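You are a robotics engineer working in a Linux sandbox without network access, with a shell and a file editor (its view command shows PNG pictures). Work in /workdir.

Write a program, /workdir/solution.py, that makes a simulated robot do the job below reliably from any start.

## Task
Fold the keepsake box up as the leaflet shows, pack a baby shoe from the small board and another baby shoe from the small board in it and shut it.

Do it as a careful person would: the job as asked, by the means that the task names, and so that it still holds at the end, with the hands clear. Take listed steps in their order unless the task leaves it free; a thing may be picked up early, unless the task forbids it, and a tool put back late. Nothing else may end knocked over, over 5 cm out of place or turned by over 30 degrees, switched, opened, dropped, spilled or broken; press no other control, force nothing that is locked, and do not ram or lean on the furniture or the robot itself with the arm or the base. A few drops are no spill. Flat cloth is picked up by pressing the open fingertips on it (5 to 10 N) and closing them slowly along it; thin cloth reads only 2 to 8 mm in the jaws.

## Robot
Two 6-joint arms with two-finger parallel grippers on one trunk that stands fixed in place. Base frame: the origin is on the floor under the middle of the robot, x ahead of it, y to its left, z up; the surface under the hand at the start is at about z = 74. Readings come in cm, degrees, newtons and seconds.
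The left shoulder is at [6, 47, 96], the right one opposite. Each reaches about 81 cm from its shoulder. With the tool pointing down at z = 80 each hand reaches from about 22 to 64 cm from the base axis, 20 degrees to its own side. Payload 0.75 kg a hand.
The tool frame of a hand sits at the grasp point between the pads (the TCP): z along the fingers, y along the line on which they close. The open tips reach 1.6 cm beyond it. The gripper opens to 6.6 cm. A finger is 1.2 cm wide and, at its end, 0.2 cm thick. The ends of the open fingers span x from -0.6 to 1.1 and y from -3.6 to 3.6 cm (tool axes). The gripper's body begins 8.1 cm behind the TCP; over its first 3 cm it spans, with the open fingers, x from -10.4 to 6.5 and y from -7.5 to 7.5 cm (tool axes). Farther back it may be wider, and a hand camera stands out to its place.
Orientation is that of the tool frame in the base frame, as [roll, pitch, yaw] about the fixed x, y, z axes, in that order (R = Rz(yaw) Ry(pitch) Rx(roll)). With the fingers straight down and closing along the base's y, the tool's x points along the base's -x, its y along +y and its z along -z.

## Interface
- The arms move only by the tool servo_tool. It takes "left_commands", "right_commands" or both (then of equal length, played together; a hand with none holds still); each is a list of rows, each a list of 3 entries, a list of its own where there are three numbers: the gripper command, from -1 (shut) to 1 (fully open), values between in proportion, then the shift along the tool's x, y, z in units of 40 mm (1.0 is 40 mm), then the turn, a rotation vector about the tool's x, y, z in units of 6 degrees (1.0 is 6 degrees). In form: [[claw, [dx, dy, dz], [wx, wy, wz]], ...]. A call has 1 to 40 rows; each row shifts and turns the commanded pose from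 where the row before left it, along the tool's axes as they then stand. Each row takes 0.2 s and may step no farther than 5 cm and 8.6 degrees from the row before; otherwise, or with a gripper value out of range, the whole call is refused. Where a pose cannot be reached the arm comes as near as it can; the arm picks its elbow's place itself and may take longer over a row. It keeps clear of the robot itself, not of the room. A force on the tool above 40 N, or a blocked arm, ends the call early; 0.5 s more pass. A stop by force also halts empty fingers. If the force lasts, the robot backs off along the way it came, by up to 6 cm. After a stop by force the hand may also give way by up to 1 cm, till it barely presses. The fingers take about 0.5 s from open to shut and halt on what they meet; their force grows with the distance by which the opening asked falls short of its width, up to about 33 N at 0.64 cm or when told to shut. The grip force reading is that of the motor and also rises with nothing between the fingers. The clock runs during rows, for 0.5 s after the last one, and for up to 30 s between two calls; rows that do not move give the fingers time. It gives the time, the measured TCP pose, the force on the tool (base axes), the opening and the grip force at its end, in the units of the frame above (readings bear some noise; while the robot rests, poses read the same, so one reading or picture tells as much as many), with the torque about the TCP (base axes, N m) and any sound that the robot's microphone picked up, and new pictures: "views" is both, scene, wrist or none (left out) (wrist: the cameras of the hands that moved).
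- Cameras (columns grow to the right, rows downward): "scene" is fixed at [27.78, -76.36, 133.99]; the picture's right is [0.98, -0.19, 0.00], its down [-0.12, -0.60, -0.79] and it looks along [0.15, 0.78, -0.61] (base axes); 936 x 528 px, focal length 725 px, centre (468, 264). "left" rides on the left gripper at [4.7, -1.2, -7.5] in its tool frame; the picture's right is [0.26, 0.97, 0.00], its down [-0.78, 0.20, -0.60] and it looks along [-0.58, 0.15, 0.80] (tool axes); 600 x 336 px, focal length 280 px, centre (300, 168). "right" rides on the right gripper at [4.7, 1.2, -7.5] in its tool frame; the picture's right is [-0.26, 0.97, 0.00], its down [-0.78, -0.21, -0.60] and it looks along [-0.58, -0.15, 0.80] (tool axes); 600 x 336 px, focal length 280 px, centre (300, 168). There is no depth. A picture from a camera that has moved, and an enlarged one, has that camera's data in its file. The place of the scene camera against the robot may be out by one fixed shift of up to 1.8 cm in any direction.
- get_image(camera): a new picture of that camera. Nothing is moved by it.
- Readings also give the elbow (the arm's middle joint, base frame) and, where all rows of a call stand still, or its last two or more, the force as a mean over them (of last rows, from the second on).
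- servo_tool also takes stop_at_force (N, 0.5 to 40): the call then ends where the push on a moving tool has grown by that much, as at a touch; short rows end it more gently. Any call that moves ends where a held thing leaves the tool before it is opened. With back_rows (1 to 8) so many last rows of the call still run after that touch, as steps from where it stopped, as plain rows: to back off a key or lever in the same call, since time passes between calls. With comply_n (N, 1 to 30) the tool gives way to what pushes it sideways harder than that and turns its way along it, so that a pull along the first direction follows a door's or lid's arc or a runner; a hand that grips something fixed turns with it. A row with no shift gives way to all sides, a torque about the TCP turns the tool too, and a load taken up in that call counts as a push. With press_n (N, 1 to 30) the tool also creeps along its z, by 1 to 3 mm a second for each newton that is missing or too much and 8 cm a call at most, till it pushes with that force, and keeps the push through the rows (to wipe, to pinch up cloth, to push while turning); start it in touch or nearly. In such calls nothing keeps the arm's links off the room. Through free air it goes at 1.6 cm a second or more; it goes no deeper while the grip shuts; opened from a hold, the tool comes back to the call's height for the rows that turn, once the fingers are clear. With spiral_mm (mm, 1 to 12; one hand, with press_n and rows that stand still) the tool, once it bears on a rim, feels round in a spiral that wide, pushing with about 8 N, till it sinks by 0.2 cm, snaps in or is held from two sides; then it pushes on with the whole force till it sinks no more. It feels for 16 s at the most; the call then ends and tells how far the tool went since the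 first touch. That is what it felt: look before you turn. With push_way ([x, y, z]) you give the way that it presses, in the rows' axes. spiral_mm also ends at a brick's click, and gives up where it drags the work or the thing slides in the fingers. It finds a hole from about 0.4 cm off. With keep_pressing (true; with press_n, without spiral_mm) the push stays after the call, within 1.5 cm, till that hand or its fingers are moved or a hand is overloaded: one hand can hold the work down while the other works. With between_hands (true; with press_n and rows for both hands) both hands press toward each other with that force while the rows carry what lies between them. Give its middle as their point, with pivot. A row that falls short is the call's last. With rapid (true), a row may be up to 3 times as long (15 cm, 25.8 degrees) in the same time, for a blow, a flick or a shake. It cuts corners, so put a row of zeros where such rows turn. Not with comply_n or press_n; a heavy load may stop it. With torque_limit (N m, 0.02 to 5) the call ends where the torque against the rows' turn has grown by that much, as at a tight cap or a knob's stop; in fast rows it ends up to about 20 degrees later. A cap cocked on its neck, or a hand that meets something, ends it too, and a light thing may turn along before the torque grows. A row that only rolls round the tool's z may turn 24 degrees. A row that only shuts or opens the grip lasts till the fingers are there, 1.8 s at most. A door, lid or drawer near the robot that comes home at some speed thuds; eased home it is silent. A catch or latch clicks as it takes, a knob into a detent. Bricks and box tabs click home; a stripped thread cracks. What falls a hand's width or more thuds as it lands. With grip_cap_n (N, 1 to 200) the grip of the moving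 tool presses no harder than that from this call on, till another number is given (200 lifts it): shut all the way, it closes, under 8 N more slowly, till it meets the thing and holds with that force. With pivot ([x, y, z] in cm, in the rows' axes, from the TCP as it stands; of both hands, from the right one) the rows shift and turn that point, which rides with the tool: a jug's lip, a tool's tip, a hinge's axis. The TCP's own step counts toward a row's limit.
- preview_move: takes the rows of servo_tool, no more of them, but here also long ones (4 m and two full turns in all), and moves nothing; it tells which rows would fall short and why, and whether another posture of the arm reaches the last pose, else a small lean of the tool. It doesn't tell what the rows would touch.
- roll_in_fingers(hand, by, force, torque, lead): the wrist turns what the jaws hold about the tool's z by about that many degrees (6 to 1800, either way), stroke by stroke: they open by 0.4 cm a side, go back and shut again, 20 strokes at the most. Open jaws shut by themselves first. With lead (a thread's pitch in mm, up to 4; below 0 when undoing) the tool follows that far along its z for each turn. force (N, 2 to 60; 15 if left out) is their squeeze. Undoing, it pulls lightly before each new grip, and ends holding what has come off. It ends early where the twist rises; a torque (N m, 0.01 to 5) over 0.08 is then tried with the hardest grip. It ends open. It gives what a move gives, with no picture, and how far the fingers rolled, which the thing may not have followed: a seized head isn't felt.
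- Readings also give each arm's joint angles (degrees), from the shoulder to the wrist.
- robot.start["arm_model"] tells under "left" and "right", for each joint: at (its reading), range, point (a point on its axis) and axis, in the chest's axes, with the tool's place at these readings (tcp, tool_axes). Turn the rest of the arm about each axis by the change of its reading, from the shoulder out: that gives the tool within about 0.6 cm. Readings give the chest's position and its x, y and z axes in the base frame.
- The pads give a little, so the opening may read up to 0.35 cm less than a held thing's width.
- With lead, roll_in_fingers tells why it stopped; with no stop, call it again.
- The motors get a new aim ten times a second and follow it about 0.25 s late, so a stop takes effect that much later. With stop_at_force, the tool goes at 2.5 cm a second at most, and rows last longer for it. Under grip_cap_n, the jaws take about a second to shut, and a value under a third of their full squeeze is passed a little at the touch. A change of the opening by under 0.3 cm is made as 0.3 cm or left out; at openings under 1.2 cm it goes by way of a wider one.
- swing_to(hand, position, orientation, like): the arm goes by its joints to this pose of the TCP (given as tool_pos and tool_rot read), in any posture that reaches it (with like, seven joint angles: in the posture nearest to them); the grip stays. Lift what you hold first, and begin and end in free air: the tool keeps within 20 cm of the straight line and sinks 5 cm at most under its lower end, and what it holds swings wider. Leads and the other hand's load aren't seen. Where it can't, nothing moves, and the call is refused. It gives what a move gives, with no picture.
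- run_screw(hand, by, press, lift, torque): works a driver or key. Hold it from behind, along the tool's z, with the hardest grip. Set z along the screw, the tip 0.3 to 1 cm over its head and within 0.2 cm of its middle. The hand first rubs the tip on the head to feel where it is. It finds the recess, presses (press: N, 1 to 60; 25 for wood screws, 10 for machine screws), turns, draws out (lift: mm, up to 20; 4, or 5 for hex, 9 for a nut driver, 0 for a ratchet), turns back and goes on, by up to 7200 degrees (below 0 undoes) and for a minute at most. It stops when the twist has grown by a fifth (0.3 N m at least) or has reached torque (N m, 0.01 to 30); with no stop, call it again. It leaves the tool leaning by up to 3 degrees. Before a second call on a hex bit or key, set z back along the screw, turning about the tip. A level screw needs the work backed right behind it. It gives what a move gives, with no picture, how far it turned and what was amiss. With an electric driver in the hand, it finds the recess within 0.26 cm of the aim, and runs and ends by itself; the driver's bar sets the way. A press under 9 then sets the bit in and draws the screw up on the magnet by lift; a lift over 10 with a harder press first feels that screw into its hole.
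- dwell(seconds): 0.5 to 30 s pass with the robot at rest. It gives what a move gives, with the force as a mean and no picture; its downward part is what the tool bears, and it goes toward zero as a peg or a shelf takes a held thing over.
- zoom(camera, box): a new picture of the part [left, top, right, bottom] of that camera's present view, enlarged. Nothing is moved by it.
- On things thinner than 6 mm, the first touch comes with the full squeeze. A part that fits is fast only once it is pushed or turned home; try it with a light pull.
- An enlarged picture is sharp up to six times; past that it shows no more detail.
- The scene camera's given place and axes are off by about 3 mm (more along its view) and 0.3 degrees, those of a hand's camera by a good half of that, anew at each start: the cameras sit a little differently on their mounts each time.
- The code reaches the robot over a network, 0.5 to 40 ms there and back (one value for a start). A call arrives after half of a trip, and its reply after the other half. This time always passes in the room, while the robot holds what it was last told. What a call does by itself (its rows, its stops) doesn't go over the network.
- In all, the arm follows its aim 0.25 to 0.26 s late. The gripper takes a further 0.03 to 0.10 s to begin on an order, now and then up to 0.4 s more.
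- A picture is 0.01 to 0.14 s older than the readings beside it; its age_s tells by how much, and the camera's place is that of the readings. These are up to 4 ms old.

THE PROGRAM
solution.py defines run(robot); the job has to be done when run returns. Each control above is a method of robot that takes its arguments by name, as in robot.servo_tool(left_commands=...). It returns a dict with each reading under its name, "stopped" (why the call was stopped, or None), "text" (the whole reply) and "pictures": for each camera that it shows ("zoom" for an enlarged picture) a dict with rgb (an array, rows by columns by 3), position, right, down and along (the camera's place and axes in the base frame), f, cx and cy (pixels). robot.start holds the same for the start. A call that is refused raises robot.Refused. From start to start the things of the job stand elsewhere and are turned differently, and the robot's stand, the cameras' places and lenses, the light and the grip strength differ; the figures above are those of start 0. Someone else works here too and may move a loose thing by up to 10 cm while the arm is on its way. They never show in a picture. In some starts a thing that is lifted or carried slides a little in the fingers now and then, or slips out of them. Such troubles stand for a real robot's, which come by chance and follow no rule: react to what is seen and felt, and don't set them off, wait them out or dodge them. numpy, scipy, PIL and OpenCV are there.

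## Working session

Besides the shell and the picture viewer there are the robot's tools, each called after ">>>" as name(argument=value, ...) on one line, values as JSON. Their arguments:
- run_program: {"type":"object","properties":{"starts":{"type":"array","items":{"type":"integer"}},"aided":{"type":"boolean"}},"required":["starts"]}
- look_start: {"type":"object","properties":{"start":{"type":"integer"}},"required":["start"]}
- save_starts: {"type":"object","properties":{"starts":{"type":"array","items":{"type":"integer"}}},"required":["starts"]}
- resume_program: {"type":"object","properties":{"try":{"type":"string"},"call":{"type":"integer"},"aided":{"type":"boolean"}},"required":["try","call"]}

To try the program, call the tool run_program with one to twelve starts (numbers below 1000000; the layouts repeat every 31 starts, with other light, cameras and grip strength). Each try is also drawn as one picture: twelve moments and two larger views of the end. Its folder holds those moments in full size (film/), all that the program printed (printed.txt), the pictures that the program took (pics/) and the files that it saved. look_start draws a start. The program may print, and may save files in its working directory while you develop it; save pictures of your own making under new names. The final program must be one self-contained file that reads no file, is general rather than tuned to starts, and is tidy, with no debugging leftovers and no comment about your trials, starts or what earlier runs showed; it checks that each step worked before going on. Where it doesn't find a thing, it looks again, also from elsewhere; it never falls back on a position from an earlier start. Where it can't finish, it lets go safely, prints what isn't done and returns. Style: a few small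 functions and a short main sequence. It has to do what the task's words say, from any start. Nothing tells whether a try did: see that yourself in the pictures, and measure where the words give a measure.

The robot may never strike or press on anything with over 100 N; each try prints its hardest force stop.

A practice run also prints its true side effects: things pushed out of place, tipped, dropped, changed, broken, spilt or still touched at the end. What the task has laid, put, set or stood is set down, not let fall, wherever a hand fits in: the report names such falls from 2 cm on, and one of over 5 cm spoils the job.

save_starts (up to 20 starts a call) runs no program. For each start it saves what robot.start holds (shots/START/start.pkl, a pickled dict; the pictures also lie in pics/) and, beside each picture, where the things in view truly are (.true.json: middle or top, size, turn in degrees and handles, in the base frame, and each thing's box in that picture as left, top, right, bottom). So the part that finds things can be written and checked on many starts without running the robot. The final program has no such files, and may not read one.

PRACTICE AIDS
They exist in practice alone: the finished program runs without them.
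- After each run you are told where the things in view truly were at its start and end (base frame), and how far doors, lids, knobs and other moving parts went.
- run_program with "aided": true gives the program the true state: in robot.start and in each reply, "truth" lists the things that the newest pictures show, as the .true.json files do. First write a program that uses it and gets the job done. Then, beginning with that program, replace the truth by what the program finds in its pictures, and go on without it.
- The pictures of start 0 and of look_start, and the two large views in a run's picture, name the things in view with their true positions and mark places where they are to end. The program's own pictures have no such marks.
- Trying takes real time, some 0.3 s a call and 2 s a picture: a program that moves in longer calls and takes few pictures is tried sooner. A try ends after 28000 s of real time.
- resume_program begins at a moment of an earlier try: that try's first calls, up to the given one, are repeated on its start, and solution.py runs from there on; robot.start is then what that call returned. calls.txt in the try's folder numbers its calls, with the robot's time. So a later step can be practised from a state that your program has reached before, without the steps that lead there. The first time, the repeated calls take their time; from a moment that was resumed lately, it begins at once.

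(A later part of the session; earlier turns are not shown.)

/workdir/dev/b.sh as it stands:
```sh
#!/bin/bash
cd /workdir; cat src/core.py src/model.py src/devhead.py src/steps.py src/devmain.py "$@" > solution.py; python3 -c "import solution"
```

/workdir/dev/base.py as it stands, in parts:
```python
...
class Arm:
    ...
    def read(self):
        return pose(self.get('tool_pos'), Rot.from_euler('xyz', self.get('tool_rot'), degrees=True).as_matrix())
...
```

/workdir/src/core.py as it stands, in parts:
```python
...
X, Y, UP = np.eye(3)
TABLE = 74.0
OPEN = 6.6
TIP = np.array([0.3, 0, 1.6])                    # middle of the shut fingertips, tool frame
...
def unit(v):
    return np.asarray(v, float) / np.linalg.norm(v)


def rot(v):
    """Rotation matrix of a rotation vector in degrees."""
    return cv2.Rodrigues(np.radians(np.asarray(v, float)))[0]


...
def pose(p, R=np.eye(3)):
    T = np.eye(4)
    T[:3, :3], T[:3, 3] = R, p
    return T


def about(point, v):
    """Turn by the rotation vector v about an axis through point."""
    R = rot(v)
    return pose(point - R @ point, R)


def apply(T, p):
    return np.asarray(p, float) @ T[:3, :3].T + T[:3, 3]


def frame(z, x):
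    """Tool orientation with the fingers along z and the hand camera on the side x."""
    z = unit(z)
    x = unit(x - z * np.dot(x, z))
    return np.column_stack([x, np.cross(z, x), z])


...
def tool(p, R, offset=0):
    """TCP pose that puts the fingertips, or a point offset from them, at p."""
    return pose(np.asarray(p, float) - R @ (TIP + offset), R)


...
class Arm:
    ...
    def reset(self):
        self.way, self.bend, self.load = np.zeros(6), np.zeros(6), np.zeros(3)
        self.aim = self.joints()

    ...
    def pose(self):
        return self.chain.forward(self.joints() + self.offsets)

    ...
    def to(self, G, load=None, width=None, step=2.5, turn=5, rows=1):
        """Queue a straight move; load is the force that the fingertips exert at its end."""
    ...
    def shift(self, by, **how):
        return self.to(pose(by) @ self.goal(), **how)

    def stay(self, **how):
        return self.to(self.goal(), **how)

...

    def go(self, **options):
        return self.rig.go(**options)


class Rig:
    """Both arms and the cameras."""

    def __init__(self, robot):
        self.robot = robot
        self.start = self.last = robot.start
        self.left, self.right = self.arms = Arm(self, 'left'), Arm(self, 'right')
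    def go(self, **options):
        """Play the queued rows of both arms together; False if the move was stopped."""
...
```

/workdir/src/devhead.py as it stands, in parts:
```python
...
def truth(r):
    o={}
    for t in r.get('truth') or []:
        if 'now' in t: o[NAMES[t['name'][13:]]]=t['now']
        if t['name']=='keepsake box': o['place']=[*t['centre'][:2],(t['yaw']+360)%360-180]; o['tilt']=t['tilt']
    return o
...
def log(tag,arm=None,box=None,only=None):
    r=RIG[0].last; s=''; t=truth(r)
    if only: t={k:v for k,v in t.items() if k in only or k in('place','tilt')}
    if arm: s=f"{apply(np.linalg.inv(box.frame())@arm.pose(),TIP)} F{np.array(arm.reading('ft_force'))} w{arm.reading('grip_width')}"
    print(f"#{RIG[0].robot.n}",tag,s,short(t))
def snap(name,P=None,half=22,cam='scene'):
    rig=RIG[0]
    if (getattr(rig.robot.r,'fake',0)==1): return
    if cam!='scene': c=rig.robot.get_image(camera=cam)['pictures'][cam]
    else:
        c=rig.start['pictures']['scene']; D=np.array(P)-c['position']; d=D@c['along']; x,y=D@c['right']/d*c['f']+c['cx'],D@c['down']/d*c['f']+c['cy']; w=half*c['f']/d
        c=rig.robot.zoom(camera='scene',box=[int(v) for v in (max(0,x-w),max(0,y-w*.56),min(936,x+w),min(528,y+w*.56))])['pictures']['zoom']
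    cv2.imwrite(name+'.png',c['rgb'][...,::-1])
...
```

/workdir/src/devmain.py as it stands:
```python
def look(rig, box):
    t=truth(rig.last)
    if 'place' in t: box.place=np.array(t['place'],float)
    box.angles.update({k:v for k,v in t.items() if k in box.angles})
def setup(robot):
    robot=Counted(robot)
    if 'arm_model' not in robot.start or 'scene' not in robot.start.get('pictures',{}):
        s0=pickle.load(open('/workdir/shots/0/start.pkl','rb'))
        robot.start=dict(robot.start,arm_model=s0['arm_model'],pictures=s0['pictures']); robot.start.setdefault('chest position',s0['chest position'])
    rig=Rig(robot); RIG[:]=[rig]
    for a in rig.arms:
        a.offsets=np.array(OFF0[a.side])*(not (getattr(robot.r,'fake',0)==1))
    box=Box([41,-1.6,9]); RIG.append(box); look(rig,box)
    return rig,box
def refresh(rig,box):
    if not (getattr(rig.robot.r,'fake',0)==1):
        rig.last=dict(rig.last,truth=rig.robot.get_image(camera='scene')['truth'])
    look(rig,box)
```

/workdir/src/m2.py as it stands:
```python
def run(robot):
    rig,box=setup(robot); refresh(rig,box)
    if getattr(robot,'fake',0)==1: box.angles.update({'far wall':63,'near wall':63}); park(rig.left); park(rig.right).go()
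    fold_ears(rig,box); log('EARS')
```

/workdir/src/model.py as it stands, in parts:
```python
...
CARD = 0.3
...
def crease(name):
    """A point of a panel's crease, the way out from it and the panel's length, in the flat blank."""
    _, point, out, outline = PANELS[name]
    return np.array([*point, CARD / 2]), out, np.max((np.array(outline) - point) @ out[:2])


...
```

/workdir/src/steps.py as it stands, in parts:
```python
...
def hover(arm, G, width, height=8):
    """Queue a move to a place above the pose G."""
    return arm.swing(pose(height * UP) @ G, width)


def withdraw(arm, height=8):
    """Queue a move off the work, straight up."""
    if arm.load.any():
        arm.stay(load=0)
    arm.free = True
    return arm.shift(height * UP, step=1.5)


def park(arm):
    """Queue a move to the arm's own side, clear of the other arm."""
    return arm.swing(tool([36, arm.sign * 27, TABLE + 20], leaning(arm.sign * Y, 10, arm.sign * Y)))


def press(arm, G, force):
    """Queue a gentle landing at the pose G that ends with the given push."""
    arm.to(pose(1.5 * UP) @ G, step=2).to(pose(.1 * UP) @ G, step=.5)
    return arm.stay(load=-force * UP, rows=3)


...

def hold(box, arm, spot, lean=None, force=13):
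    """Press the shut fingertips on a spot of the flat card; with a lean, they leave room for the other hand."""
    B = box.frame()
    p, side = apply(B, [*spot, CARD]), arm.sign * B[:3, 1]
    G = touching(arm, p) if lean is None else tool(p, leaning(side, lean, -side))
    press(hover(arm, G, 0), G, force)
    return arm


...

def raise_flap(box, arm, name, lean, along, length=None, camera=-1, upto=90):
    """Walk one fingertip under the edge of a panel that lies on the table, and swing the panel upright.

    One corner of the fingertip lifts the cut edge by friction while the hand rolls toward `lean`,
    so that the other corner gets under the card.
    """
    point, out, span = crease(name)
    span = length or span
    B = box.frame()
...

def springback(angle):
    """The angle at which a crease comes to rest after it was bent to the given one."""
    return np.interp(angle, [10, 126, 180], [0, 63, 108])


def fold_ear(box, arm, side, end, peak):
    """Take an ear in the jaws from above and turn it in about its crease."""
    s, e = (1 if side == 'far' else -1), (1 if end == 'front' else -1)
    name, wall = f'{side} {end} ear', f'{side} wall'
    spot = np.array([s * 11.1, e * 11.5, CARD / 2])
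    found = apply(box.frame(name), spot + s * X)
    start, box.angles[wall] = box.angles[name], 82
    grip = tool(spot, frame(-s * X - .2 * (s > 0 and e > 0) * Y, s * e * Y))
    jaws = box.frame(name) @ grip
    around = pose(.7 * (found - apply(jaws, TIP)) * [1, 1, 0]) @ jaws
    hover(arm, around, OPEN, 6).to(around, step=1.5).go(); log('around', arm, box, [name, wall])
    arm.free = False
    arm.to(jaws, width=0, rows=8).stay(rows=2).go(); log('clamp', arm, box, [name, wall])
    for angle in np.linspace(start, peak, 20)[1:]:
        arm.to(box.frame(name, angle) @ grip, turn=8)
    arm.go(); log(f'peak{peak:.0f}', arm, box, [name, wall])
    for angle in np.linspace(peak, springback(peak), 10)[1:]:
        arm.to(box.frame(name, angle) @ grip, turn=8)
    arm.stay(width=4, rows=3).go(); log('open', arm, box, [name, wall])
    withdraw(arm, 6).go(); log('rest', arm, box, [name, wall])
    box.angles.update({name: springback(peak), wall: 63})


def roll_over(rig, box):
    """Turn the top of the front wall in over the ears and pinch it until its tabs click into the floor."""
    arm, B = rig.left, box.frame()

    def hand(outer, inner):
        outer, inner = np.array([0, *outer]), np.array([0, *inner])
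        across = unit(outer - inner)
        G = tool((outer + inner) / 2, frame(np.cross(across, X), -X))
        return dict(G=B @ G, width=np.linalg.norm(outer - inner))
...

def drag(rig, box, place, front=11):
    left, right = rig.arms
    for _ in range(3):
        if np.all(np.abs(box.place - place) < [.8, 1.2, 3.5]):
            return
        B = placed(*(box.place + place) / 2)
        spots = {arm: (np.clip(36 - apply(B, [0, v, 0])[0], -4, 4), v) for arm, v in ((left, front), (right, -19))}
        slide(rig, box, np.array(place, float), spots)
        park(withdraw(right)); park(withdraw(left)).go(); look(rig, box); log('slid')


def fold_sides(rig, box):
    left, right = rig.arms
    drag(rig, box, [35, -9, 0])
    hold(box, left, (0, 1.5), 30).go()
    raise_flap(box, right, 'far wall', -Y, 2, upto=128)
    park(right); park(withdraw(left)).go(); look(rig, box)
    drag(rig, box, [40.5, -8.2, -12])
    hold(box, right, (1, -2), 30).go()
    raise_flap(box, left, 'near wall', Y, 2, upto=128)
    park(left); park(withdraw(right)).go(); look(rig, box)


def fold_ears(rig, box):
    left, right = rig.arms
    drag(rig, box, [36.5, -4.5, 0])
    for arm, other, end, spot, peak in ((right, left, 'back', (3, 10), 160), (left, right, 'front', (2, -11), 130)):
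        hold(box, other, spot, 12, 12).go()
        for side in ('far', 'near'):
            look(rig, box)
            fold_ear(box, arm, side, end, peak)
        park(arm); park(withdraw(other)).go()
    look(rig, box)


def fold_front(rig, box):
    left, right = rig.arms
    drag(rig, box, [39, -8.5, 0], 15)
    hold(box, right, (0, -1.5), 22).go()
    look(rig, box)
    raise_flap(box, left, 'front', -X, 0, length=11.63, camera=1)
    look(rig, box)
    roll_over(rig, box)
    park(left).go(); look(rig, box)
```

```bash
cd /workdir; python3 - <<'E'
s=open('src/steps.py').read()
a=s.index('def fold_ears'); b=s.index('def fold_front')
s=s[:a]+'''def fold_ears(rig, box):
    left, right = rig.arms
    for side, place in (('near', [40.5, -8.2, -12]), ('far', [34, -5, 5])):
        drag(rig, box, place)
        for arm, other, end, peak in ((right, left, 'back', 160), (left, right, 'front', 112)):
            hold(box, other, (0, other.sign * 12), 12, 12).go()
            look(rig, box)
            fold_ear(box, arm, side, end, peak)
            park(arm); park(withdraw(other)).go()
    look(rig, box)


'''+s[b:]
s=s.replace("start, box.angles[wall] = box.angles[name], 82","start, box.angles[wall] = box.angles[name], 84 + 3 * s")
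open('src/steps.py','w').write(s)
E
dev/b.sh src/m2.py; python3 dev/fake.py 0 2>&1 | cut -c1-170
```

```text
!! 8 fold_ears:550 left phantom 31
!! 9 fold_ear:473<fold_ears:552 right roll 170
!! 10 fold_ear:475<fold_ears:552 right roll 170
!! 14 fold_ears:553 left phantom 30
!! 19 fold_ear:478<fold_ears:552 left phantom 31
!! 43 fold_ear:478<fold_ears:552 left phantom 34
!! 44 fold_ear:481<fold_ears:552 left phantom 30
calls 46 time 176.6 #46 EARS   None
```

>>> resume_program(try="runs/036_start0", call=111, aided=true)

```text
start 0: the program ran to its end; ended at 378 s after 44 calls; force stops 1, the hardest at 40 N; side effects: none; picture: runs/037_start0/film.png
truly, at the start (base frame, cm): keepsake box middle [41.0, -1.6, 74.1], turned -171.0 degrees; baby shoe middle [44.2, 27.9, 76.2], turned -68.0 degrees; keepsake box inside top [41.0, -1.8, 74.3], turned -171.0 degrees; baby shoe middle [30.9, 23.5, 76.2], turned -73.0 degrees; keepsake box right side middle [30.2, -3.4, 74.1], turned to -0.0 degrees (shut 90.0, open 0.0); keepsake box right back ear middle [32.0, -14.0, 74.1], turned to 0.0 degrees (shut 90.0, open 0.0); keepsake box back wall middle [42.8, -12.4, 74.1], turned to -0.0 degrees (shut 90.0, open 0.0); keepsake box right front ear middle [28.5, 7.2, 74.1], turned to -0.0 degrees (shut 90.0, open 0.0); keepsake box right lid wing middle [34.9, -24.6, 74.1], turned to 0.0 degrees (shut 90.0, open 0.0); keepsake box lid middle [44.5, -22.6, 74.1], turned to 0.0 degrees (shut 90.0, open 0.0); keepsake box front wall middle [39.2, 9.2, 74.1], turned to -0.0 degrees (shut 90.0, open 0.0); keepsake box left side middle [51.8, 0.2, 74.1], turned to -0.0 degrees (shut 90.0, open 0.0); keepsake box left back ear middle [53.5, -10.4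, 74.1], turned to 0.0 degrees (shut 90.0, open 0.0); keepsake box wall top middle [38.7, 12.2, 74.1], turned to -0.0 degrees (shut 90.0, open 0.0); small board middle [37.5, 25.8, 74.2], turned -71.0 degrees; keepsake box inner wall middle [38.2, 15.2, 74.1], turned to -0.0 degrees (shut 90.0, open 0.0)
truly, at the end (base frame, cm): keepsake box middle [34.7, -5.2, 74.2], turned -176.0 degrees; baby shoe middle [44.2, 27.9, 76.2], turned -68.0 degrees; keepsake box inside top [34.7, -5.4, 74.3], turned -176.0 degrees; baby shoe middle [30.9, 23.5, 76.2], turned -73.0 degrees; keepsake box lid middle [36.2, -26.5, 74.1], turned to 0.0 degrees (shut 90.0, open 0.0); small board middle [37.5, 25.8, 74.2], turned -71.0 degrees; keepsake box right back ear middle [28.5, -14.0, 77.9], turned to 79.4 degrees (shut 90.0, open 0.0); keepsake box left back ear middle [42.1, -13.0, 77.9], turned to 80.2 degrees (shut 90.0, open 0.0); keepsake box lid flap middle [36.9, -36.4, 74.2], turned to 0.6 degrees (shut 90.0, open 0.0); keepsake box right lid wing middle [26.4, -27.5, 74.2], turned to 0.6 degrees (shut 90.0, open 0.0); keepsake box left lid wing middle [46.0, -26.1, 74.2], turned to 0.4 degrees (shut 90.0, open 0.0); keepsake box back wall middle [35.5, -16.1, 74.1], turned to -0.0 degrees (shut 90.0, open 0.0); keepsake box inner wall middle [33.5, 11.8, 74.2], turned to -0.0 degrees (shut 90.0, open 0.0); keepsake box wall top middle [33.7, 8.8, 74.2], turned to 0.7 degrees (shut 90.0, open 0.0); keepsake box left front ear middle [41.3, 4.8, 77.7], turned to 55.6 degrees (shut 90.0, open 0.0); keepsake box right side middle [25.3, -5.9, 76.6], turned to 63.1 degrees (shut 90.0, open 0.0)
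truly, parts that move: keepsake box right side turns from 90 (shut) to 0 (open) degrees: -0 at the start, -0 to 129.1 on the way, 63.1 at the end; keepsake box right back ear turns from 90 (shut) to 0 (open) degrees: 0 at the start, 0 to 151.7 on the way, 79.4 at the end; keepsake box back wall turns from 90 (shut) to 0 (open) degrees: -0 at the start, -0.3 to 0.2 on the way, -0 at the end; keepsake box right front ear turns from 90 (shut) to 0 (open) degrees: -0 at the start, -0 to 111.3 on the way, 48.4 at the end; keepsake box right lid wing turns from 90 (shut) to 0 (open) degrees: 0 at the start, 0 to 0.6 on the way, 0.6 at the end; keepsake box lid turns from 90 (shut) to 0 (open) degrees: 0 at the start, -0.2 to 0.3 on the way, 0 at the end; keepsake box front wall turns from 90 (shut) to 0 (open) degrees: -0 at the start, -0.1 to 0.1 on the way, 0 at the end; keepsake box left side turns from 90 (shut) to 0 (open) degrees: -0 at the start, -0 to 125.2 on the way, 62.8 at the end
#3 around [ -9.4 -12.    3.2] F[-0.3 -0.3  1.1] w6.61 nw=65 [40.6, -8.7, -11.0]
#4 clamp [ -8.7 -11.5   3. ] F[-3.5 -3.5  5.2] w0.19 nbe=2 nw=81 [40.6, -8.7, -12.0]
#5 peak160 [-7.1 -4.6  3.3] F[-4.2 -5.7  8. ] w0.3 nbe=152 nw=79 [40.6, -8.7, -12.0]
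#6 open [-4.9 -7.6  3.6] F[ 1.8  2.3 -0.8] w3.99 nbe=80 nw=65 [40.6, -8.7, -12.0]
#7 rest [-5.  -7.8  9.4] F[ 0.  -0.5 -1. ] w3.99 nbe=80 nw=65 [40.6, -8.7, -12.0]
#11 around [-9.5 11.7  2.9] F[0.1 0.1 1.1] w6.61 nw=65 [40.6, -8.8, -12.0]
#12 clamp [-8.7 11.6  2.8] F[-3.3  4.3  2.1] w0.19 nw=81 [40.6, -8.7, -11.0]
#13 peak112 [-5.1  6.3  3.4] F[-0.9  1.2  0.1] w0.19 nfe=111 nw=81 [40.6, -8.7, -11.0]
#14 open [-5.5 10.1  3.3] F[ 2.6 -4.5 -2. ] w3.99 nfe=55 nw=65 [40.6, -8.7, -11.0]
#15 rest [-5.6 10.   9.3] F[-0.3 -0.1 -2. ] w3.99 nfe=55 nw=65 [40.6, -8.7, -11.0]
#23 slid  nbe=80 nw=63 [35.2, -5.9, 4.0]
#27 slid  nbe=80 nw=63 [34.5, -5.3, 4.0]
#30 around [  9.4 -11.7   2.8] F[0.4 0.2 1.7] w6.61 fw=61 [34.5, -5.3, 4.0]
#31 clamp [  8.4 -11.7   3.3] F[2.8 1.6 0.2] w0.19 fw=86 [34.6, -5.2, 4.0]
#32 peak160 [ 6.8 -4.3  3.4] F[-5.5 -4.2  5.4] w0.27 fbe=154 fw=84 [34.6, -5.2, 4.0]
#33 open [ 4.6 -8.   3.4] F[ 0.6  1.3 -1.2] w3.99 fbe=80 fw=63 [34.6, -5.2, 4.0]
#34 rest [ 4.7 -7.9  9.3] F[ 0.9 -0.7 -2. ] w3.99 fbe=80 fw=63 [34.6, -5.2, 4.0]
#39 around [ 9.2 11.6  2.7] F[0.2 0.  0.4] w6.61 fw=63 [34.6, -5.3, 4.0]
#40 clamp [ 8.5 11.6  3.3] F[ 1.5 -1.4  1.5] w0.19 fw=86 [34.7, -5.2, 4.0]
#41 peak112 [4.9 6.3 3.5] F[-5.6  5.4  5. ] w0.19 ffe=112 fw=87 [34.7, -5.2, 4.0]
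#42 open [ 5.6 10.1  3.2] F[ 2.9 -3.9 -2.5] w3.99 ffe=56 fw=63 [34.7, -5.2, 4.0]
#43 rest [ 5.6 10.1  9.1] F[ 0.5 -0.4 -1.8] w3.99 ffe=56 fw=63 [34.7, -5.2, 4.0]
#44 EARS  nbe=79 fbe=80 ffe=56 nw=63 [34.7, -5.2, 4.0]
```

```bash
cd /workdir; grep STOP runs/037_start0/printed.txt | cut -c1-100; python3 - <<'E'
s=open('src/core.py').read()
s=s.replace("""        self.way, self.bend, self.load = np.zeros(6), np.zeros(6), np.zeros(3)
""","""        self.way, self.bend, self.load, self.lead = np.zeros(6), np.zeros(6), np.zeros(3), np.zeros(3)
""")
s=s.replace("""    def go(self, **options):
        return self.rig.go(**options)
""","""    def go(self, **options):
        return self.rig.go(**options)

    def follow(self, G, axes=np.eye(3), **how):
        \"\"\"Move to G against a load; what is missing along the given axes is made up in the next moves.\"\"\"
        self.free = False
        self.to(pose(self.lead) @ G, **how).go()
        miss = apply(G, TIP) - apply(self.pose(), TIP)
        self.lead = np.clip((self.lead + .7 * miss) @ np.transpose(axes), -1.2, 1.2) @ axes
""")
open('src/core.py','w').write(s)
s=open('src/steps.py').read()
s=s.replace("    arm.free = True\n    return arm.shift(height","    arm.free, arm.lead = True, np.zeros(3)\n    return arm.shift(height")
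a=s.index('def raise_flap'); b=s.index('def springback')
new='''# Stages of raising a panel: its angle; tilt, roll and yaw of the hand; push toward the crease; how far
# the fingertip is in from the edge; and the number of moves.
WALK_UNDER = [(0, 4, 0, 11, 8, 0, 0), (.6, 4, 0, 11, 8, 0, 1), (1.15, 4, 24, 11, 8, 0, 5), (1.15, 10, 24, -9, 8, 0, 2),
              (1.15, 10, 4, -9, 8, 0, 4), (1.15, 10, 4, 11, 8, 0, 2), (1.15, 14, 24, 11, 8, 0, 4), (2.6, 14, 24, 0, 8, 0, 2)]
SWING_UP = [(21, 17, 18, 0, 6, 0, 4), (35, 17, 18, 0, 5, 0, 2), (55, 15, 20, 0, 2, .1, 2), (90, 3, 24, 0, 0, 1, 3)]
CURL_UP = [(15, 22, 16, 0, 5, 0, 3), (40, 38, 12, 0, 2, .5, 4), (90, 30, 16, 0, 0, 1.2, 5), (185, 20, 24, 0, 0, 1.4, 7)]


def curled(angle):
    """How a bend of the inner wall's edge is shared among the three creases of the front."""
    front = np.interp(angle, [0, 71, 110, 150, 190], [0, 40, 52, 60, 66])
    return dict(front=front, top=.53 * (angle - front), inner=.47 * (angle - front))


def raise_panel(box, arm, name, lean, along, stages):
    """Walk one fingertip under the edge of a panel that lies on the table, and swing the panel up.

    The corners of the fingertip lift the cut edge in turn by friction, while the hand rolls toward `lean`
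    and back, until the finger is under the card.
    """
    point, out, span = crease(name)
    edge = point + span * out + along * lean - CARD / 2 * UP
    B = box.frame()[:3, :3]
    upright = frame(-UP, -lean)
    finger = upright.T @ (OPEN / 2 * out)
    shares = curled if name == 'inner' else lambda angle: {name: angle}
    per_cm = 1 / (1 + .63 * (name == 'inner')) * 5.5 / span
    drop = 0

    def tip(T):
        return apply(T, TIP + finger) - abs(T[2, 0]) / 2 * UP

    def hand(angle, tilt, roll, yaw, inset):
        box.angles.update(shares(angle))
        aside = np.clip((angle - 55) / 30, 0, 2) * lean
        p = apply(box.frame(name), edge - inset * out + aside) + (drop + max(0, angle - 90) / 400) * UP
        R = B @ rot(yaw * np.cross(lean, out)) @ rot(tilt * np.cross(UP, out)) @ rot(roll * np.cross(UP, lean)) @ upright
        return pose(p - tip(pose(0, R)), R)

    G = hand(0, 4, 0, 11, -1)
    press(hover(arm, G, OPEN), G, 1.5).go(); log('down', arm, box, [name])
    drop = tip(arm.pose())[2] - TABLE
    arm.free = False
    arm.to(hand(0, 4, 0, 11, 0), load=-2 * B @ out, step=.3).stay(load=-8 * B @ out, rows=3).go(); log('push', arm, box, list(shares(0)))
    stages = [(angle * per_cm, *rest) for angle, *rest in WALK_UNDER] + stages
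    for before, after in zip(stages, stages[1:]):
        for angle, tilt, roll, yaw, push, inset, _ in np.linspace(before, after, after[-1] + 1)[1:]:
            G = hand(angle, tilt, roll, yaw, inset)
            R = box.frame(name)[:3, :3]
            load = R @ (min(1, angle / 40) * 4 * UP - push * out)
            arm.follow(G, [R[:, 2]], load=load, step=.8, turn=3, rows=2)
        if angle>2*per_cm or name=='inner': log(f'arc{angle:.0f} lead{arm.lead@R[:,2]:.2f} r{(tip(arm.pose()) - tip(G)) @ R@out:.2f}', arm, box, list(shares(0))+['far front ear','near front ear'])
    peaks = shares(angle)
    for angle in np.linspace(angle, springback(angle) - 10, 7)[1:]:
        arm.to(hand(angle, 3 + 17 * (name == 'inner'), 22, 0, np.clip(angle / 60 - .7, 0, 1)), load=0, step=1.2)
    withdraw(arm).go(); log('rest', arm, box, list(shares(0))+['far front ear','near front ear'])
    box.angles.update({panel: springback(peak) for panel, peak in peaks.items()})


'''
s=s[:a]+new+s[b:]
s=s.replace("[10, 126, 180], [0, 63, 108]","[10, 126, 180], [0, 63, 95]")
a=s.index('def roll_over'); b=s.index('def drag')
new='''def pinch_ear(box, arm, side):
    """Pinch a back ear flat against its wall, so that it rests square to it."""
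    s, B = (1 if side == 'far' else -1), box.frame()[:3, :3]
    name, wall = f'{side} back ear', f'{side} wall'

    def jaws(angle, upright, back=0):
        half = np.radians(180 - angle) / 2
        middle = B @ [-s * np.sin(half), np.cos(half), 0]
        apex = apply(box.frame(wall, upright), [s * 13.45, -7.8, CARD / 2])
        p = apex + (3.7 * np.cos(half) - 1.2 - back) * middle
        return dict(G=tool([*p[:2], TABLE + 3.2], frame(-UP, s * middle)), width=min(OPEN, 7.4 * np.sin(half)))

    start, leaning_out = box.angles[name], box.angles[wall]
    first = jaws(start, leaning_out, 1)
    hover(arm, first['G'], OPEN, 6).to(first['G'], step=1.5).go(); log('over', arm, box, [name, wall])
    arm.free = False
    for angle in np.linspace(start, 180, 14):
        arm.to(**jaws(angle, np.interp(angle, [start, 130], [leaning_out, 85])), turn=8, step=1)
    arm.stay(rows=3).go(); log('pinch', arm, box, [name, wall])
    for angle in np.linspace(180, 80, 7)[1:]:
        arm.to(**jaws(angle, np.interp(angle, [80, 160], [leaning_out, 85])), turn=8, step=1)
    withdraw(arm, 6).go(); log('rest', arm, box, [name, wall])
    box.angles[name] = springback(180)


def roll_over(rig, box):
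    """Turn the top of the front wall in over the ears and pinch it until its tabs click into the floor."""
    arm, B = rig.left, box.frame()
    ALL=['front', 'top', 'inner','far wall','near wall','far front ear','near front ear','tilt']

    def jaws(front, top, inner, backed, clear=0):
        box.angles.update(front=front, top=top, inner=inner)
        inside = apply(box.frame('inner'), [-1, 18.3, -clear])
        behind = apply(box.frame('front'), [-1, np.interp(front + top + inner, [185, 270], [12, 9.7]), 0])
        outside = backed * behind + (1 - backed) * (inside + B[:3, :3] @ [0, 5.4, -3.6])
        across = unit(outside - inside)
        R = rot(18 * across * -1) @ frame(np.cross(across, B[:3, 0]), B[:3, 0])
        return dict(G=tool((outside + inside) / 2, R), width=np.linalg.norm(outside - inside))

    found = [box.angles[name] for name in ('front', 'top', 'inner')]
    first = jaws(*found, 0, 1.5)
    hover(arm, first['G'], first['width'], 5).to(**first, step=1.5).go(); log('over', arm, box, ALL)
    stages = [  # angles of the three creases, share of the outer finger, push inward and down, moves
        (*found, 0, 0, 0, 0), (52, 36, 32, 0, 2, 1, 2), (66, 45, 40, 0, 3, 2, 2), (74, 56, 50, 1, 4, 4, 2),
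        (89, 50, 45, 1, 6, 6, 2), (90, 68, 67, 1, 6, 6, 3), (90, 80, 80, 1, 4, 4, 2), (90, 90, 90, 1, 0, 2, 2)]
    for before, after in zip(stages, stages[1:]):
        for *angles, backed, inward, down, _ in np.linspace(before, after, after[-1] + 1)[1:]:
            arm.follow(**jaws(*angles, backed), load=-inward * B[:3, 1] - down * UP, step=.7, turn=3)
        log(f'roll{np.array(angles)} lead{arm.lead}', arm, box, ALL)
        if after[1] in (50,68): snap(f'roll{after[1]}', apply(B, [0, 5, 4]), 16)
    arm.stay(width=0, rows=4).go(); log('pinch', arm, box, ALL); print([l for l in rig.last['text'].split('\\n') if 'ound' in l or 'lick' in l], list(rig.last))
    arm.stay(width=4, load=0, rows=3).go(); log('open', arm, box, ALL)
    withdraw(arm, 10).go(); log('open', arm, box)


'''
s=s[:a]+new+s[b:]
s=s.replace("raise_flap(box, right, 'far wall', -Y, 2, upto=128)","raise_panel(box, right, 'far wall', -Y, 2, SWING_UP + [(128, 6, 26, 0, 0, 1, 4)])")
s=s.replace("raise_flap(box, left, 'near wall', Y, 2, upto=128)","raise_panel(box, left, 'near wall', Y, 2, SWING_UP + [(128, 6, 26, 0, 0, 1, 4)])")
s=s.replace("""        drag(rig, box, place)
        for arm, other, end, peak in ((right, left, 'back', 160)""","""        drag(rig, box, place, 16)
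        for arm, other, end, peak in ((right, left, 'back', 128)""")
s=s.replace("""            fold_ear(box, arm, side, end, peak)
""","""            fold_ear(box, arm, side, end, peak)
            if end == 'back':
                pinch_ear(box, arm, side)
""")
a=s.index('def fold_front')
s=s[:a]+'''def fold_front(rig, box):
    left, right = rig.arms
    drag(rig, box, [37.5, -8.5, 0], 16)
    hold(box, right, (2.5, -2.5), 22, X).go()
    look(rig, box)
    raise_panel(box, left, 'inner', -X, 1, CURL_UP)
    look(rig, box)
    roll_over(rig, box)
    park(left); park(withdraw(right)).go(); look(rig, box)


'''
s=s.replace("def hold(box, arm, spot, lean=None, force=13):","def hold(box, arm, spot, lean=None, toward=None, force=13):")
s=s.replace("p, side = apply(B, [*spot, CARD]), arm.sign * B[:3, 1]","p, side = apply(B, [*spot, CARD]), B[:3, :3] @ (arm.sign * Y if toward is None else toward)")
s=s.replace("(0, other.sign * 12), 12, 12).go()","(0, other.sign * 12), 12).go()")
open('src/steps.py','w').write(s)
E
cat > src/m2.py <<'E'
def run(robot):
    rig,box=setup(robot); refresh(rig,box)
    if getattr(robot,'fake',0)==1: box.angles.update({'far wall':63,'near wall':63}); park(rig.left); park(rig.right).go()
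    fold_ears(rig,box); log('EARS')
    fold_front(rig,box); log('FRONT')
E
dev/b.sh src/m2.py; python3 dev/fake.py 0 2>&1 | cut -c1-170
```

```text
!! 2 slide:392<drag:559<fold_ears:578 left finger1 in shoe zone y=17.1 z=79.0
!! 8 fold_ears:580 left phantom 31
!! 9 fold_ear:484<fold_ears:582 right roll 170
!! 10 fold_ear:486<fold_ears:582 right roll 170
!! 17 fold_ears:585 left phantom 30
!! 22 fold_ear:489<fold_ears:582 left phantom 31
!! 49 fold_ear:489<fold_ears:582 left phantom 34
!! 50 fold_ear:492<fold_ears:582 left phantom 30
!! 58 fold_front:592 right phantom 34
!! 60 raise_panel:453<fold_front:594 left finger-1 in shoe zone y=17.1 z=77.7
!! 78 follow:214<raise_panel:460<fold_front:594 left rail in shoe zone y=18.1 z=78.8
!! 79 follow:214<raise_panel:460<fold_front:594 left rail in shoe zone y=18.0 z=78.4
!! 85 follow:214<raise_panel:460<fold_front:594 left roll -174
FAIL the left hand cannot reach [36.  8. 80.] ['fold_front:594', 'raise_panel:460', 'follow:214', 'to:184']
calls 85 time 242.70000000000024 #83 arc15 lead-1.05 r-0.95 [-1.1 15.6  2.4] F[0. 0. 0.] w6.6  None
```

```bash
cd /workdir; python3 - <<'E'
s=open('src/steps.py').read()
s=s.replace("hold(box, right, (2.5, -2.5), 22, X).go()","hold(box, right, (-2, -3), 18, unit([-1, -1, 0])).go()")
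s=s.replace("raise_panel(box, left, 'inner', -X, 1, CURL_UP)","raise_panel(box, left, 'inner', X, 1, CURL_UP)")
s=s.replace("(90, 30, 16, 0, 0, 1.2, 5), (185, 20, 24, 0, 0, 1.4, 7)]","(90, 30, 12, 0, 0, 1.2, 5), (185, 25, 8, 0, 0, 1.4, 7)]")
s=s.replace("3 + 17 * (name == 'inner'), 22, 0,","tilt, roll, 0,")
s=s.replace("[-1, 18.3, -clear]","[1, 18.3, -clear]").replace("[-1, np.interp(front","[1, np.interp(front")
s=s.replace("R = rot(18 * across * -1) @ frame(np.cross(across, B[:3, 0]), B[:3, 0])","R = rot(-np.interp(front + top + inner, [150, 230], [-5, 12]) * across) @ frame(np.cross(across, B[:3, 0]), -B[:3, 0])")
s=s.replace("drag(rig, box, [37.5, -8.5, 0], 16)","drag(rig, box, [35.5, -9, 0], 16)")
open('src/steps.py','w').write(s)
E
dev/b.sh src/m2.py; python3 dev/fake.py 0 2>&1 | cut -c1-170 | tail -n +9
```

```text
!! 58 fold_front:592 right roll -168
!! 60 raise_panel:453<fold_front:594 left finger1 in shoe zone y=17.0 z=77.7
!! 66 follow:214<raise_panel:460<fold_front:594 left phantom 30
!! 67 follow:214<raise_panel:460<fold_front:594 left phantom 31
!! 68 follow:214<raise_panel:460<fold_front:594 left phantom 32
!! 96 follow:214<raise_panel:460<fold_front:594 left phantom 32
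!! 97 follow:214<raise_panel:460<fold_front:594 left phantom 34
!! 98 follow:214<raise_panel:460<fold_front:594 left phantom 37
!! 99 follow:214<raise_panel:460<fold_front:594 left phantom 39
!! 100 raise_panel:465<fold_front:594 left phantom 40
!! 101 roll_over:538<fold_front:596 left finger1 in shoe zone y=17.1 z=78.9
!! 112 follow:214<roll_over:544<fold_front:596 left phantom 30
!! 113 follow:214<roll_over:544<fold_front:596 left phantom 33
!! 114 follow:214<roll_over:544<fold_front:596 left phantom 36; hands 1.3 L.rail R.cam row1/2
!! 115 follow:214<roll_over:544<fold_front:596 left phantom 36; hands 1.2 L.rail R.cam row0/1
!! 116 follow:214<roll_over:544<fold_front:596 left phantom 32; hands 1.5 L.rail R.cam row0/2
!! 118 roll_over:548<fold_front:596 left phantom 30
!! 119 roll_over:549<fold_front:596 left phantom 32
!! 120 fold_front:597 right roll -168
calls 120 time 290.0000000000002 #120 FRONT   None
```

```bash
cd /workdir; sed -i 's/hold(box, right, (-2, -3), 18, unit(\[-1, -1, 0\]))/hold(box, right, (-2, -3.5), 18, unit([-.25, -1, 0]))/; s/\[35.5, -9, 0\], 16/[35, -8.5, 0], 16/' src/steps.py; dev/b.sh src/m2.py; python3 dev/fake.py 0 2>&1 | cut -c1-170 | grep -E "hands|roll|FAIL" | tail -8
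```

```text
!! 9 fold_ear:484<fold_ears:582 right roll 170
!! 10 fold_ear:486<fold_ears:582 right roll 170
!! 102 roll_over:538<fold_front:596 left finger1 in shoe zone y=17.5 z=78.7
!! 114 follow:214<roll_over:544<fold_front:596 left phantom 31
!! 115 follow:214<roll_over:544<fold_front:596 left phantom 33; hands 1.0 L.rail R.cam row1/2
!! 116 follow:214<roll_over:544<fold_front:596 left phantom 33; hands 1.1 L.rail R.cam row0/1
!! 117 follow:214<roll_over:544<fold_front:596 left phantom 30; hands 1.4 L.rail R.cam row0/2
```

```bash
cd /workdir; sed -i 's/hold(box, right, (-2, -3.5), 18,/hold(box, right, (-2, -3.5), 21,/' src/steps.py; dev/b.sh src/m2.py
```

```text
(no output)
```

>>> resume_program(try="runs/036_start0", call=111, aided=true)

```text
start 0: the program ran to its end; ended at 514 s after 128 calls; force stops 0; side effects: none; picture: runs/038_start0/film.png
truly, at the start (base frame, cm): keepsake box middle [41.0, -1.6, 74.1], turned -171.0 degrees; baby shoe middle [44.2, 27.9, 76.2], turned -68.0 degrees; keepsake box inside top [41.0, -1.8, 74.3], turned -171.0 degrees; baby shoe middle [30.9, 23.5, 76.2], turned -73.0 degrees; keepsake box right side middle [30.2, -3.4, 74.1], turned to -0.0 degrees (shut 90.0, open 0.0); keepsake box right back ear middle [32.0, -14.0, 74.1], turned to 0.0 degrees (shut 90.0, open 0.0); keepsake box back wall middle [42.8, -12.4, 74.1], turned to -0.0 degrees (shut 90.0, open 0.0); keepsake box right front ear middle [28.5, 7.2, 74.1], turned to -0.0 degrees (shut 90.0, open 0.0); keepsake box right lid wing middle [34.9, -24.6, 74.1], turned to 0.0 degrees (shut 90.0, open 0.0); keepsake box lid middle [44.5, -22.6, 74.1], turned to 0.0 degrees (shut 90.0, open 0.0); keepsake box front wall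 middle [39.2, 9.2, 74.1], turned to -0.0 degrees (shut 90.0, open 0.0); keepsake box left side middle [51.8, 0.2, 74.1], turned to -0.0 degrees (shut 90.0, open 0.0); keepsake box left back ear middle [53.5, -10.4, 74.1], turned to 0.0 degrees (shut 90.0, open 0.0); keepsake box wall top middle [38.7, 12.2, 74.1], turned to -0.0 degrees (shut 90.0, open 0.0); small board middle [37.5, 25.8, 74.2], turned -71.0 degrees; keepsake box inner wall middle [38.2, 15.2, 74.1], turned to -0.0 degrees (shut 90.0, open 0.0)
truly, at the end (base frame, cm): keepsake box middle [35.6, -8.2, 74.1], turned 179.0 degrees; baby shoe middle [44.2, 27.9, 76.2], turned -68.0 degrees; keepsake box inside top [35.6, -8.3, 74.3], turned 179.0 degrees; baby shoe middle [30.9, 23.5, 76.2], turned -73.0 degrees; keepsake box lid middle [35.4, -29.5, 74.2], turned to -0.4 degrees (shut 90.0, open 0.0); small board middle [37.5, 25.8, 74.2], turned -71.0 degrees; keepsake box left back ear middle [43.6, -15.9, 78.2], turned to 92.8 degrees (shut 90.0, open 0.0); keepsake box right back ear middle [27.6, -16.2, 78.2], turned to 83.9 degrees (shut 90.0, open 0.0); keepsake box back wall middle [35.5, -19.1, 74.2], turned to 0.3 degrees (shut 90.0, open 0.0); keepsake box left lid wing middle [45.3, -29.9, 74.2], turned to 0.3 degrees (shut 90.0, open 0.0); keepsake box right lid wing middle [25.6, -29.7, 74.2], turned to 0.7 degrees (shut 90.0, open 0.0); keepsake box lid flap middle [35.4, -39.4, 74.2], turned to 0.3 degrees (shut 90.0, open 0.0); keepsake box left side middle [45.8, -8.3, 76.1], turned to 44.2 degrees (shut 90.0, open 0.0); keepsake box right side middle [25.6, -8.1, 76.1], turned to 45.9 degrees (shut 90.0, open 0.0); keepsake box inner wall middle [35.7, -2.5, 77.1], turned to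 6.1 degrees (shut 90.0, open 0.0); keepsake box wall top middle [35.7, -0.5, 79.4], turned to 131.5 degrees (shut 90.0, open 0.0)
truly, parts that move: keepsake box right side turns from 90 (shut) to 0 (open) degrees: -0 at the start, -0 to 88 on the way, 45.9 at the end; keepsake box right back ear turns from 90 (shut) to 0 (open) degrees: 0 at the start, 0 to 172 on the way, 83.9 at the end; keepsake box back wall turns from 90 (shut) to 0 (open) degrees: -0 at the start, -0.1 to 0.3 on the way, 0.3 at the end; keepsake box right front ear turns from 90 (shut) to 0 (open) degrees: -0 at the start, -0 to 169.1 on the way, 165.4 at the end; keepsake box right lid wing turns from 90 (shut) to 0 (open) degrees: 0 at the start, 0 to 0.8 on the way, 0.7 at the end; keepsake box lid turns from 90 (shut) to 0 (open) degrees: 0 at the start, -0.4 to 0.1 on the way, -0.4 at the end; keepsake box front wall turns from 90 (shut) to 0 (open) degrees: -0 at the start, -0.1 to 128.4 on the way, 91.9 at the end; keepsake box left side turns from 90 (shut) to 0 (open) degrees: -0 at the start, -0 to 87 on the way, 44.2 at the end
54 [35.8, -8.5, -1.0]
#97 arc90 lead-0.37 r-0.44 [ 1.6  9.5 10.3] F[-3.5  3.9  1.4] w6.61 inner=6 top=7 front=58 ffe=68 nfe=69 [35.8, -8.5, -1.0]
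#104 arc185 lead-0.67 r-0.65 [3.2 3.6 7.6] F[-3.6  7.3  7.2] w6.61 top=2 ffe=112 front=103 nfe=112 [35.9, -8.5, -1.0]
#105 rest [ 2.2 10.  18.2] F[ 0.9  0.3 -2.7] w6.61 inner=1 front=50 nfe=62 top=1 ffe=61 [35.9, -8.5, -1.0]
#106 over [ 0.8 18.4  5.6] F[-0.4 -1.   0.8] w6.61 inner=1 top=1 nw=54 front=50 ffe=61 fw=53 nfe=62 [35.9, -8.5, -1.0]
#108 roll[52. 36. 32.] lead[0.2 0.1 0.2] [ 0.8 12.4  6.7] F[-1.8  3.6  1.4] w6.57 inner=2 top=3 front=80 nw=54 ffe=83 nfe=84 fw=52 [35.9, -8.5, -1.0]
#110 roll[66. 45. 40.] lead[0.2 0.2 0.3] [1.1 9.3 6.1] F[-2.5  4.3  3.1] w6.57 top=4 inner=3 front=101 ffe=108 nw=54 nfe=108 fw=53 [35.9, -8.5, -1.0]
#112 roll[74. 56. 50.] lead[ 0.1  0.3 -0.1] [1.1 7.2 5.3] F[-1.6  4.7  6.4] w4.71 top=11 front=114 inner=6 ffe=140 nw=51 nfe=142 fw=51 [35.9, -8.5, -1.0]
#114 roll[89. 50. 45.] lead[-0.1  0.1 -0. ] [1.1 6.4 4.8] F[-1.1  7.8  7.9] w4.98 top=14 front=123 inner=8 ffe=157 nw=46 nfe=159 fw=46 [35.9, -8.5, -1.0]
#118 roll[90. 68. 67.] lead[-0.3  1.2 -1.2] [1.1 5.2 4. ] F[ 3.5 -3.5 10.8] w3.8 top=63 front=128 inner=7 ffe=150 nw=34 nfe=150 fw=34 [35.8, -8.5, -1.0]
#121 roll[90. 80. 80.] lead[-0.2  1.2 -1.2] [0.9 5.  3.9] F[ 4.2 -9.1 14.4] w2.55 top=87 front=127 inner=2 ffe=160 nw=35 nfe=160 fw=35 [35.7, -8.3, -1.0]
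#123 roll[90. 90. 90.] lead[ 0.1  1.2 -1.2] [0.8 6.2 4.5] F[ 0.6 -8.8 18.1] w1.22 top=122 front=112 inner=-5 nw=44 ffe=169 nfe=169 fw=43 [35.6, -8.2, -1.0]
#124 pinch [0.8 6.3 4.5] F[-1.6 -6.3 20.2] w1.1 top=131 front=111 inner=-12 nw=44 ffe=169 nfe=169 fw=43 [35.6, -8.2, -1.0]
[] ['stopped', 'text', 't', 'left_tool_pos', 'left_tool_rot', 'left_ft_force', 'left_mean force', 'left_wrist_torque', 'left_grip_width', 'left_grasp_force', 'left_joint angles', 'left_elbow', 'right_tool_pos', 'right_tool_rot', 'right_ft_force', 'right_mean force', 'right_wrist_torque', 'right_grip_width', 'right_grasp_force', 'right_joint angles', 'right_elbow', "left joints allow a turn about the tool's z of", 'chest position', 'chest axes', 'stops so far', 'truth', 'pictures']
#125 open [0.8 7.1 3.1] F[-3.7 -0.7  7.5] w4.1 top=124 front=106 inner=5 ffe=167 nw=45 nfe=168 fw=44 [35.6, -8.2, -1.0]
#126 open [ 0.9  9.2 10.1] F[ 0.2  0.4 -1.2] w4.03 top=132 nbe=84 front=92 nw=46 inner=6 fbe=93 nfe=165 ffe=165 fw=44 [35.6, -8.2, -1.0]
#128 FRONT  fbe=93 nbe=84 fw=44 nw=46 inner=6 top=132 [35.6, -8.2, -1.0]
```

```bash
cd /workdir; cat runs/038_start0/printed.txt | cut -c1-150 | grep -vE "around|clamp|open|peak" | head -40
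```

```text
#7 rest [-5.3 -9.4  9.5] F[-0.9 -0.7 -0.5] w3.99 nbe=64 nw=65 [40.6, -8.7, -12.0]
#8 over [-10.6  -8.    3.3] F[-0.5  0.2  1.6] w6.57 nbe=64 nw=65 [40.6, -8.7, -12.0]
#9 pinch [-8.2 -5.5  3.1] F[ 3.5  1.2 -2.8] w0.61 nbe=172 nw=88 [40.6, -8.7, -12.0]
#10 rest [-9.8 -7.   9.2] F[ 0.3 -0.9 -1.7] w5.62 nbe=92 nw=65 [40.6, -8.7, -12.0]
#18 rest [-5.5  9.9  9.4] F[-0.5  0.1 -1.1] w3.99 nfe=55 nw=65 [40.6, -8.8, -11.0]
#26 slid  nbe=92 nfe=55 [37.6, -4.8, -5.0]
#31 slid  nbe=92 nfe=55 [36.1, -4.9, -2.0]
#35 slid  nbe=92 nfe=55 [35.6, -4.8, 0.0]
#42 rest [ 5.3 -9.6  9.3] F[ 0.7 -0.2 -1.6] w3.99 fbe=64 fw=63 [35.7, -4.8, 0.0]
#43 over [10.7 -7.9  3.2] F[-0.1  0.2 -0.4] w6.57 fbe=64 fw=63 [35.7, -4.8, 0.0]
#44 pinch [ 8.5 -5.8  3.1] F[-5.8 -5.5  4.2] w0.68 fbe=172 fw=82 [35.7, -4.8, 0.0]
#45 rest [ 9.6 -7.   9.1] F[ 0.2 -0.3 -1.5] w5.7 fbe=93 fw=63 [35.7, -4.8, 1.0]
#54 rest [ 5.5 10.1  9. ] F[ 0.5 -0.3 -2.6] w3.99 ffe=56 fw=63 [35.8, -4.7, 0.0]
#56 EARS  fbe=93 nbe=92 nfe=55 ffe=56 [35.8, -4.7, 1.0]
#61 slid  fbe=93 nbe=92 fw=63 nw=64 [35.8, -8.4, -1.0]
#64 down [ 1.5 17.5  0.2] F[-0.2 -0.3  7.7] w6.61  [35.8, -8.4, -1.0]
#65 push [ 1.6 16.4  0.3] F[-0.3  6.9 -1.5] w6.61  [35.8, -8.4, -1.0]
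#66 arc0 lead-0.01 r-0.16 [ 1.6 16.4  0.3] F[ 1.8  6.1 -0.8] w6.61 ffe=55 nfe=54 [35.9, -8.4, -1.0]
#71 arc1 lead0.26 r-0.26 [ 1.6 16.3  0.5] F[-2.4  8.9  1.2] w6.61 front=2 ffe=55 nfe=54 [35.9, -8.4, -1.0]
#73 arc1 lead0.23 r-0.27 [ 0.5 16.3  0.9] F[-3.1  8.9  1.6] w6.61 front=2 ffe=56 nfe=54 [35.9, -8.5, -1.0]
#77 arc1 lead0.01 r-0.34 [ 0.6 16.2  0.8] F[ 3.4  2.6 -2.2] w6.61 top=1 front=2 ffe=56 nfe=54 [35.9, -8.5, -1.0]
#79 arc1 lead-0.00 r-0.34 [ 1.7 16.2  0.7] F[ 4.9  2.  -1.8] w6.61 top=1 front=2 ffe=56 nfe=54 [35.9, -8.5, -1.0]
#83 arc1 lead0.05 r-0.47 [ 1.4 16.2  1.1] F[-1.8  7.6  1.8] w6.61 inner=1 top=2 front=3 ffe=56 nfe=54 [35.9, -8.5, -1.0]
#85 arc2 lead0.15 r-0.58 [ 0.8 16.   1.2] F[-2.5  7.5  1. ] w6.61 inner=2 top=2 front=4 ffe=56 nfe=54 [35.9, -8.5, -1.0]
#88 arc15 lead-0.07 r-0.76 [ 0.7 15.7  3.6] F[ 3.5 -1.7 -2.1] w6.61 inner=5 top=5 front=10 ffe=56 nfe=54 [35.8, -8.5, -1.0]
#92 arc40 lead-0.37 r-0.49 [ 0.7 14.6  7.6] F[ 1.7 -0.4 -2.4] w6.61 inner=8 top=9 front=24 ffe=56 nfe=54 [35.8, -8.5, -1.0]
#97 arc90 lead-0.37 r-0.44 [ 1.6  9.5 10.3] F[-3.5  3.9  1.4] w6.61 inner=6 top=7 front=58 ffe=68 nfe=69 [35.8, -8.5, -1.0]
#104 arc185 lead-0.67 r-0.65 [3.2 3.6 7.6] F[-3.6  7.3  7.2] w6.61 top=2 ffe=112 front=103 nfe=112 [35.9, -8.5, -1.0]
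#105 rest [ 2.2 10.  18.2] F[ 0.9  0.3 -2.7] w6.61 inner=1 front=50 nfe=62 top=1 ffe=61 [35.9, -8.5, -1.0]
#106 over [ 0.8 18.4  5.6] F[-0.4 -1.   0.8] w6.61 inner=1 top=1 nw=54 front=50 ffe=61 fw=53 nfe=62 [35.9, -8.5, -1.0]
#108 roll[52. 36. 32.] lead[0.2 0.1 0.2] [ 0.8 12.4  6.7] F[-1.8  3.6  1.4] w6.57 inner=2 top=3 front=80 nw=54 ffe=83 nfe=84 fw=52 [35.9, -8.5, -1.0]
#110 roll[66. 45. 40.] lead[0.2 0.2 0.3] [1.1 9.3 6.1] F[-2.5  4.3  3.1] w6.57 top=4 inner=3 front=101 ffe=108 nw=54 nfe=108 fw=53 [35.9, -8.5, -1.0]
#112 roll[74. 56. 50.] lead[ 0.1  0.3 -0.1] [1.1 7.2 5.3] F[-1.6  4.7  6.4] w4.71 top=11 front=114 inner=6 ffe=140 nw=51 nfe=142 fw=51 [35.9, -8.5, -1
#114 roll[89. 50. 45.] lead[-0.1  0.1 -0. ] [1.1 6.4 4.8] F[-1.1  7.8  7.9] w4.98 top=14 front=123 inner=8 ffe=157 nw=46 nfe=159 fw=46 [35.9, -8.5, -1
#118 roll[90. 68. 67.] lead[-0.3  1.2 -1.2] [1.1 5.2 4. ] F[ 3.5 -3.5 10.8] w3.8 top=63 front=128 inner=7 ffe=150 nw=34 nfe=150 fw=34 [35.8, -8.5, -1.
#121 roll[90. 80. 80.] lead[-0.2  1.2 -1.2] [0.9 5.  3.9] F[ 4.2 -9.1 14.4] w2.55 top=87 front=127 inner=2 ffe=160 nw=35 nfe=160 fw=35 [35.7, -8.3, -1
#123 roll[90. 90. 90.] lead[ 0.1  1.2 -1.2] [0.8 6.2 4.5] F[ 0.6 -8.8 18.1] w1.22 top=122 front=112 inner=-5 nw=44 ffe=169 nfe=169 fw=43 [35.6, -8.2, 
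#124 pinch [0.8 6.3 4.5] F[-1.6 -6.3 20.2] w1.1 top=131 front=111 inner=-12 nw=44 ffe=169 nfe=169 fw=43 [35.6, -8.2, -1.0]
[] ['stopped', 'text', 't', 'left_tool_pos', 'left_tool_rot', 'left_ft_force', 'left_mean force', 'left_wrist_torque', 'left_grip_width', 'left_grasp_
#128 FRONT  fbe=93 nbe=84 fw=44 nw=46 inner=6 top=132 [35.6, -8.2, -1.0]
```

```bash
cd /workdir; cat > src/x4.py <<'E'
def run(robot):
    rig,box=setup(robot); left,right=rig.arms; arm=right; name='far wall'
    B=box.frame(); P=apply(B,crease(name)[0]); ax=-B[:3,1]
    def T(): return truth(rig.last)
    G0=arm.pose(); tip=apply(G0,TIP+[0,0,0])+3.3*B[:3,0]
    def at(d): return pose(apply(about(P,d*ax),tip)-tip)@G0
    arm.free=False
    for over,wait in ((0,10),(0,30),(0,30),(12,0),(12,10),(12,30),(20,0),(20,20)):
        if over or wait!=10:
            for d in np.linspace(-60,over,9): arm.to(at(d))
            arm.stay(rows=2).go()
        a=T()[name]
        if wait: rig.last=rig.robot.dwell(seconds=wait)
        b=T()[name]; e=T().get('far front ear'),T().get('far back ear')
        for d in np.linspace(over,-60,9): arm.to(at(d))
        arm.shift(3*UP).go()
        print(over,wait,a,b,e,'rest',T()[name],T().get('far front ear'),T().get('far back ear'))
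        arm.shift(1*B[:3,0]).shift(-3*UP)
E
dev/b.sh src/x4.py
```

```text
(no output)
```

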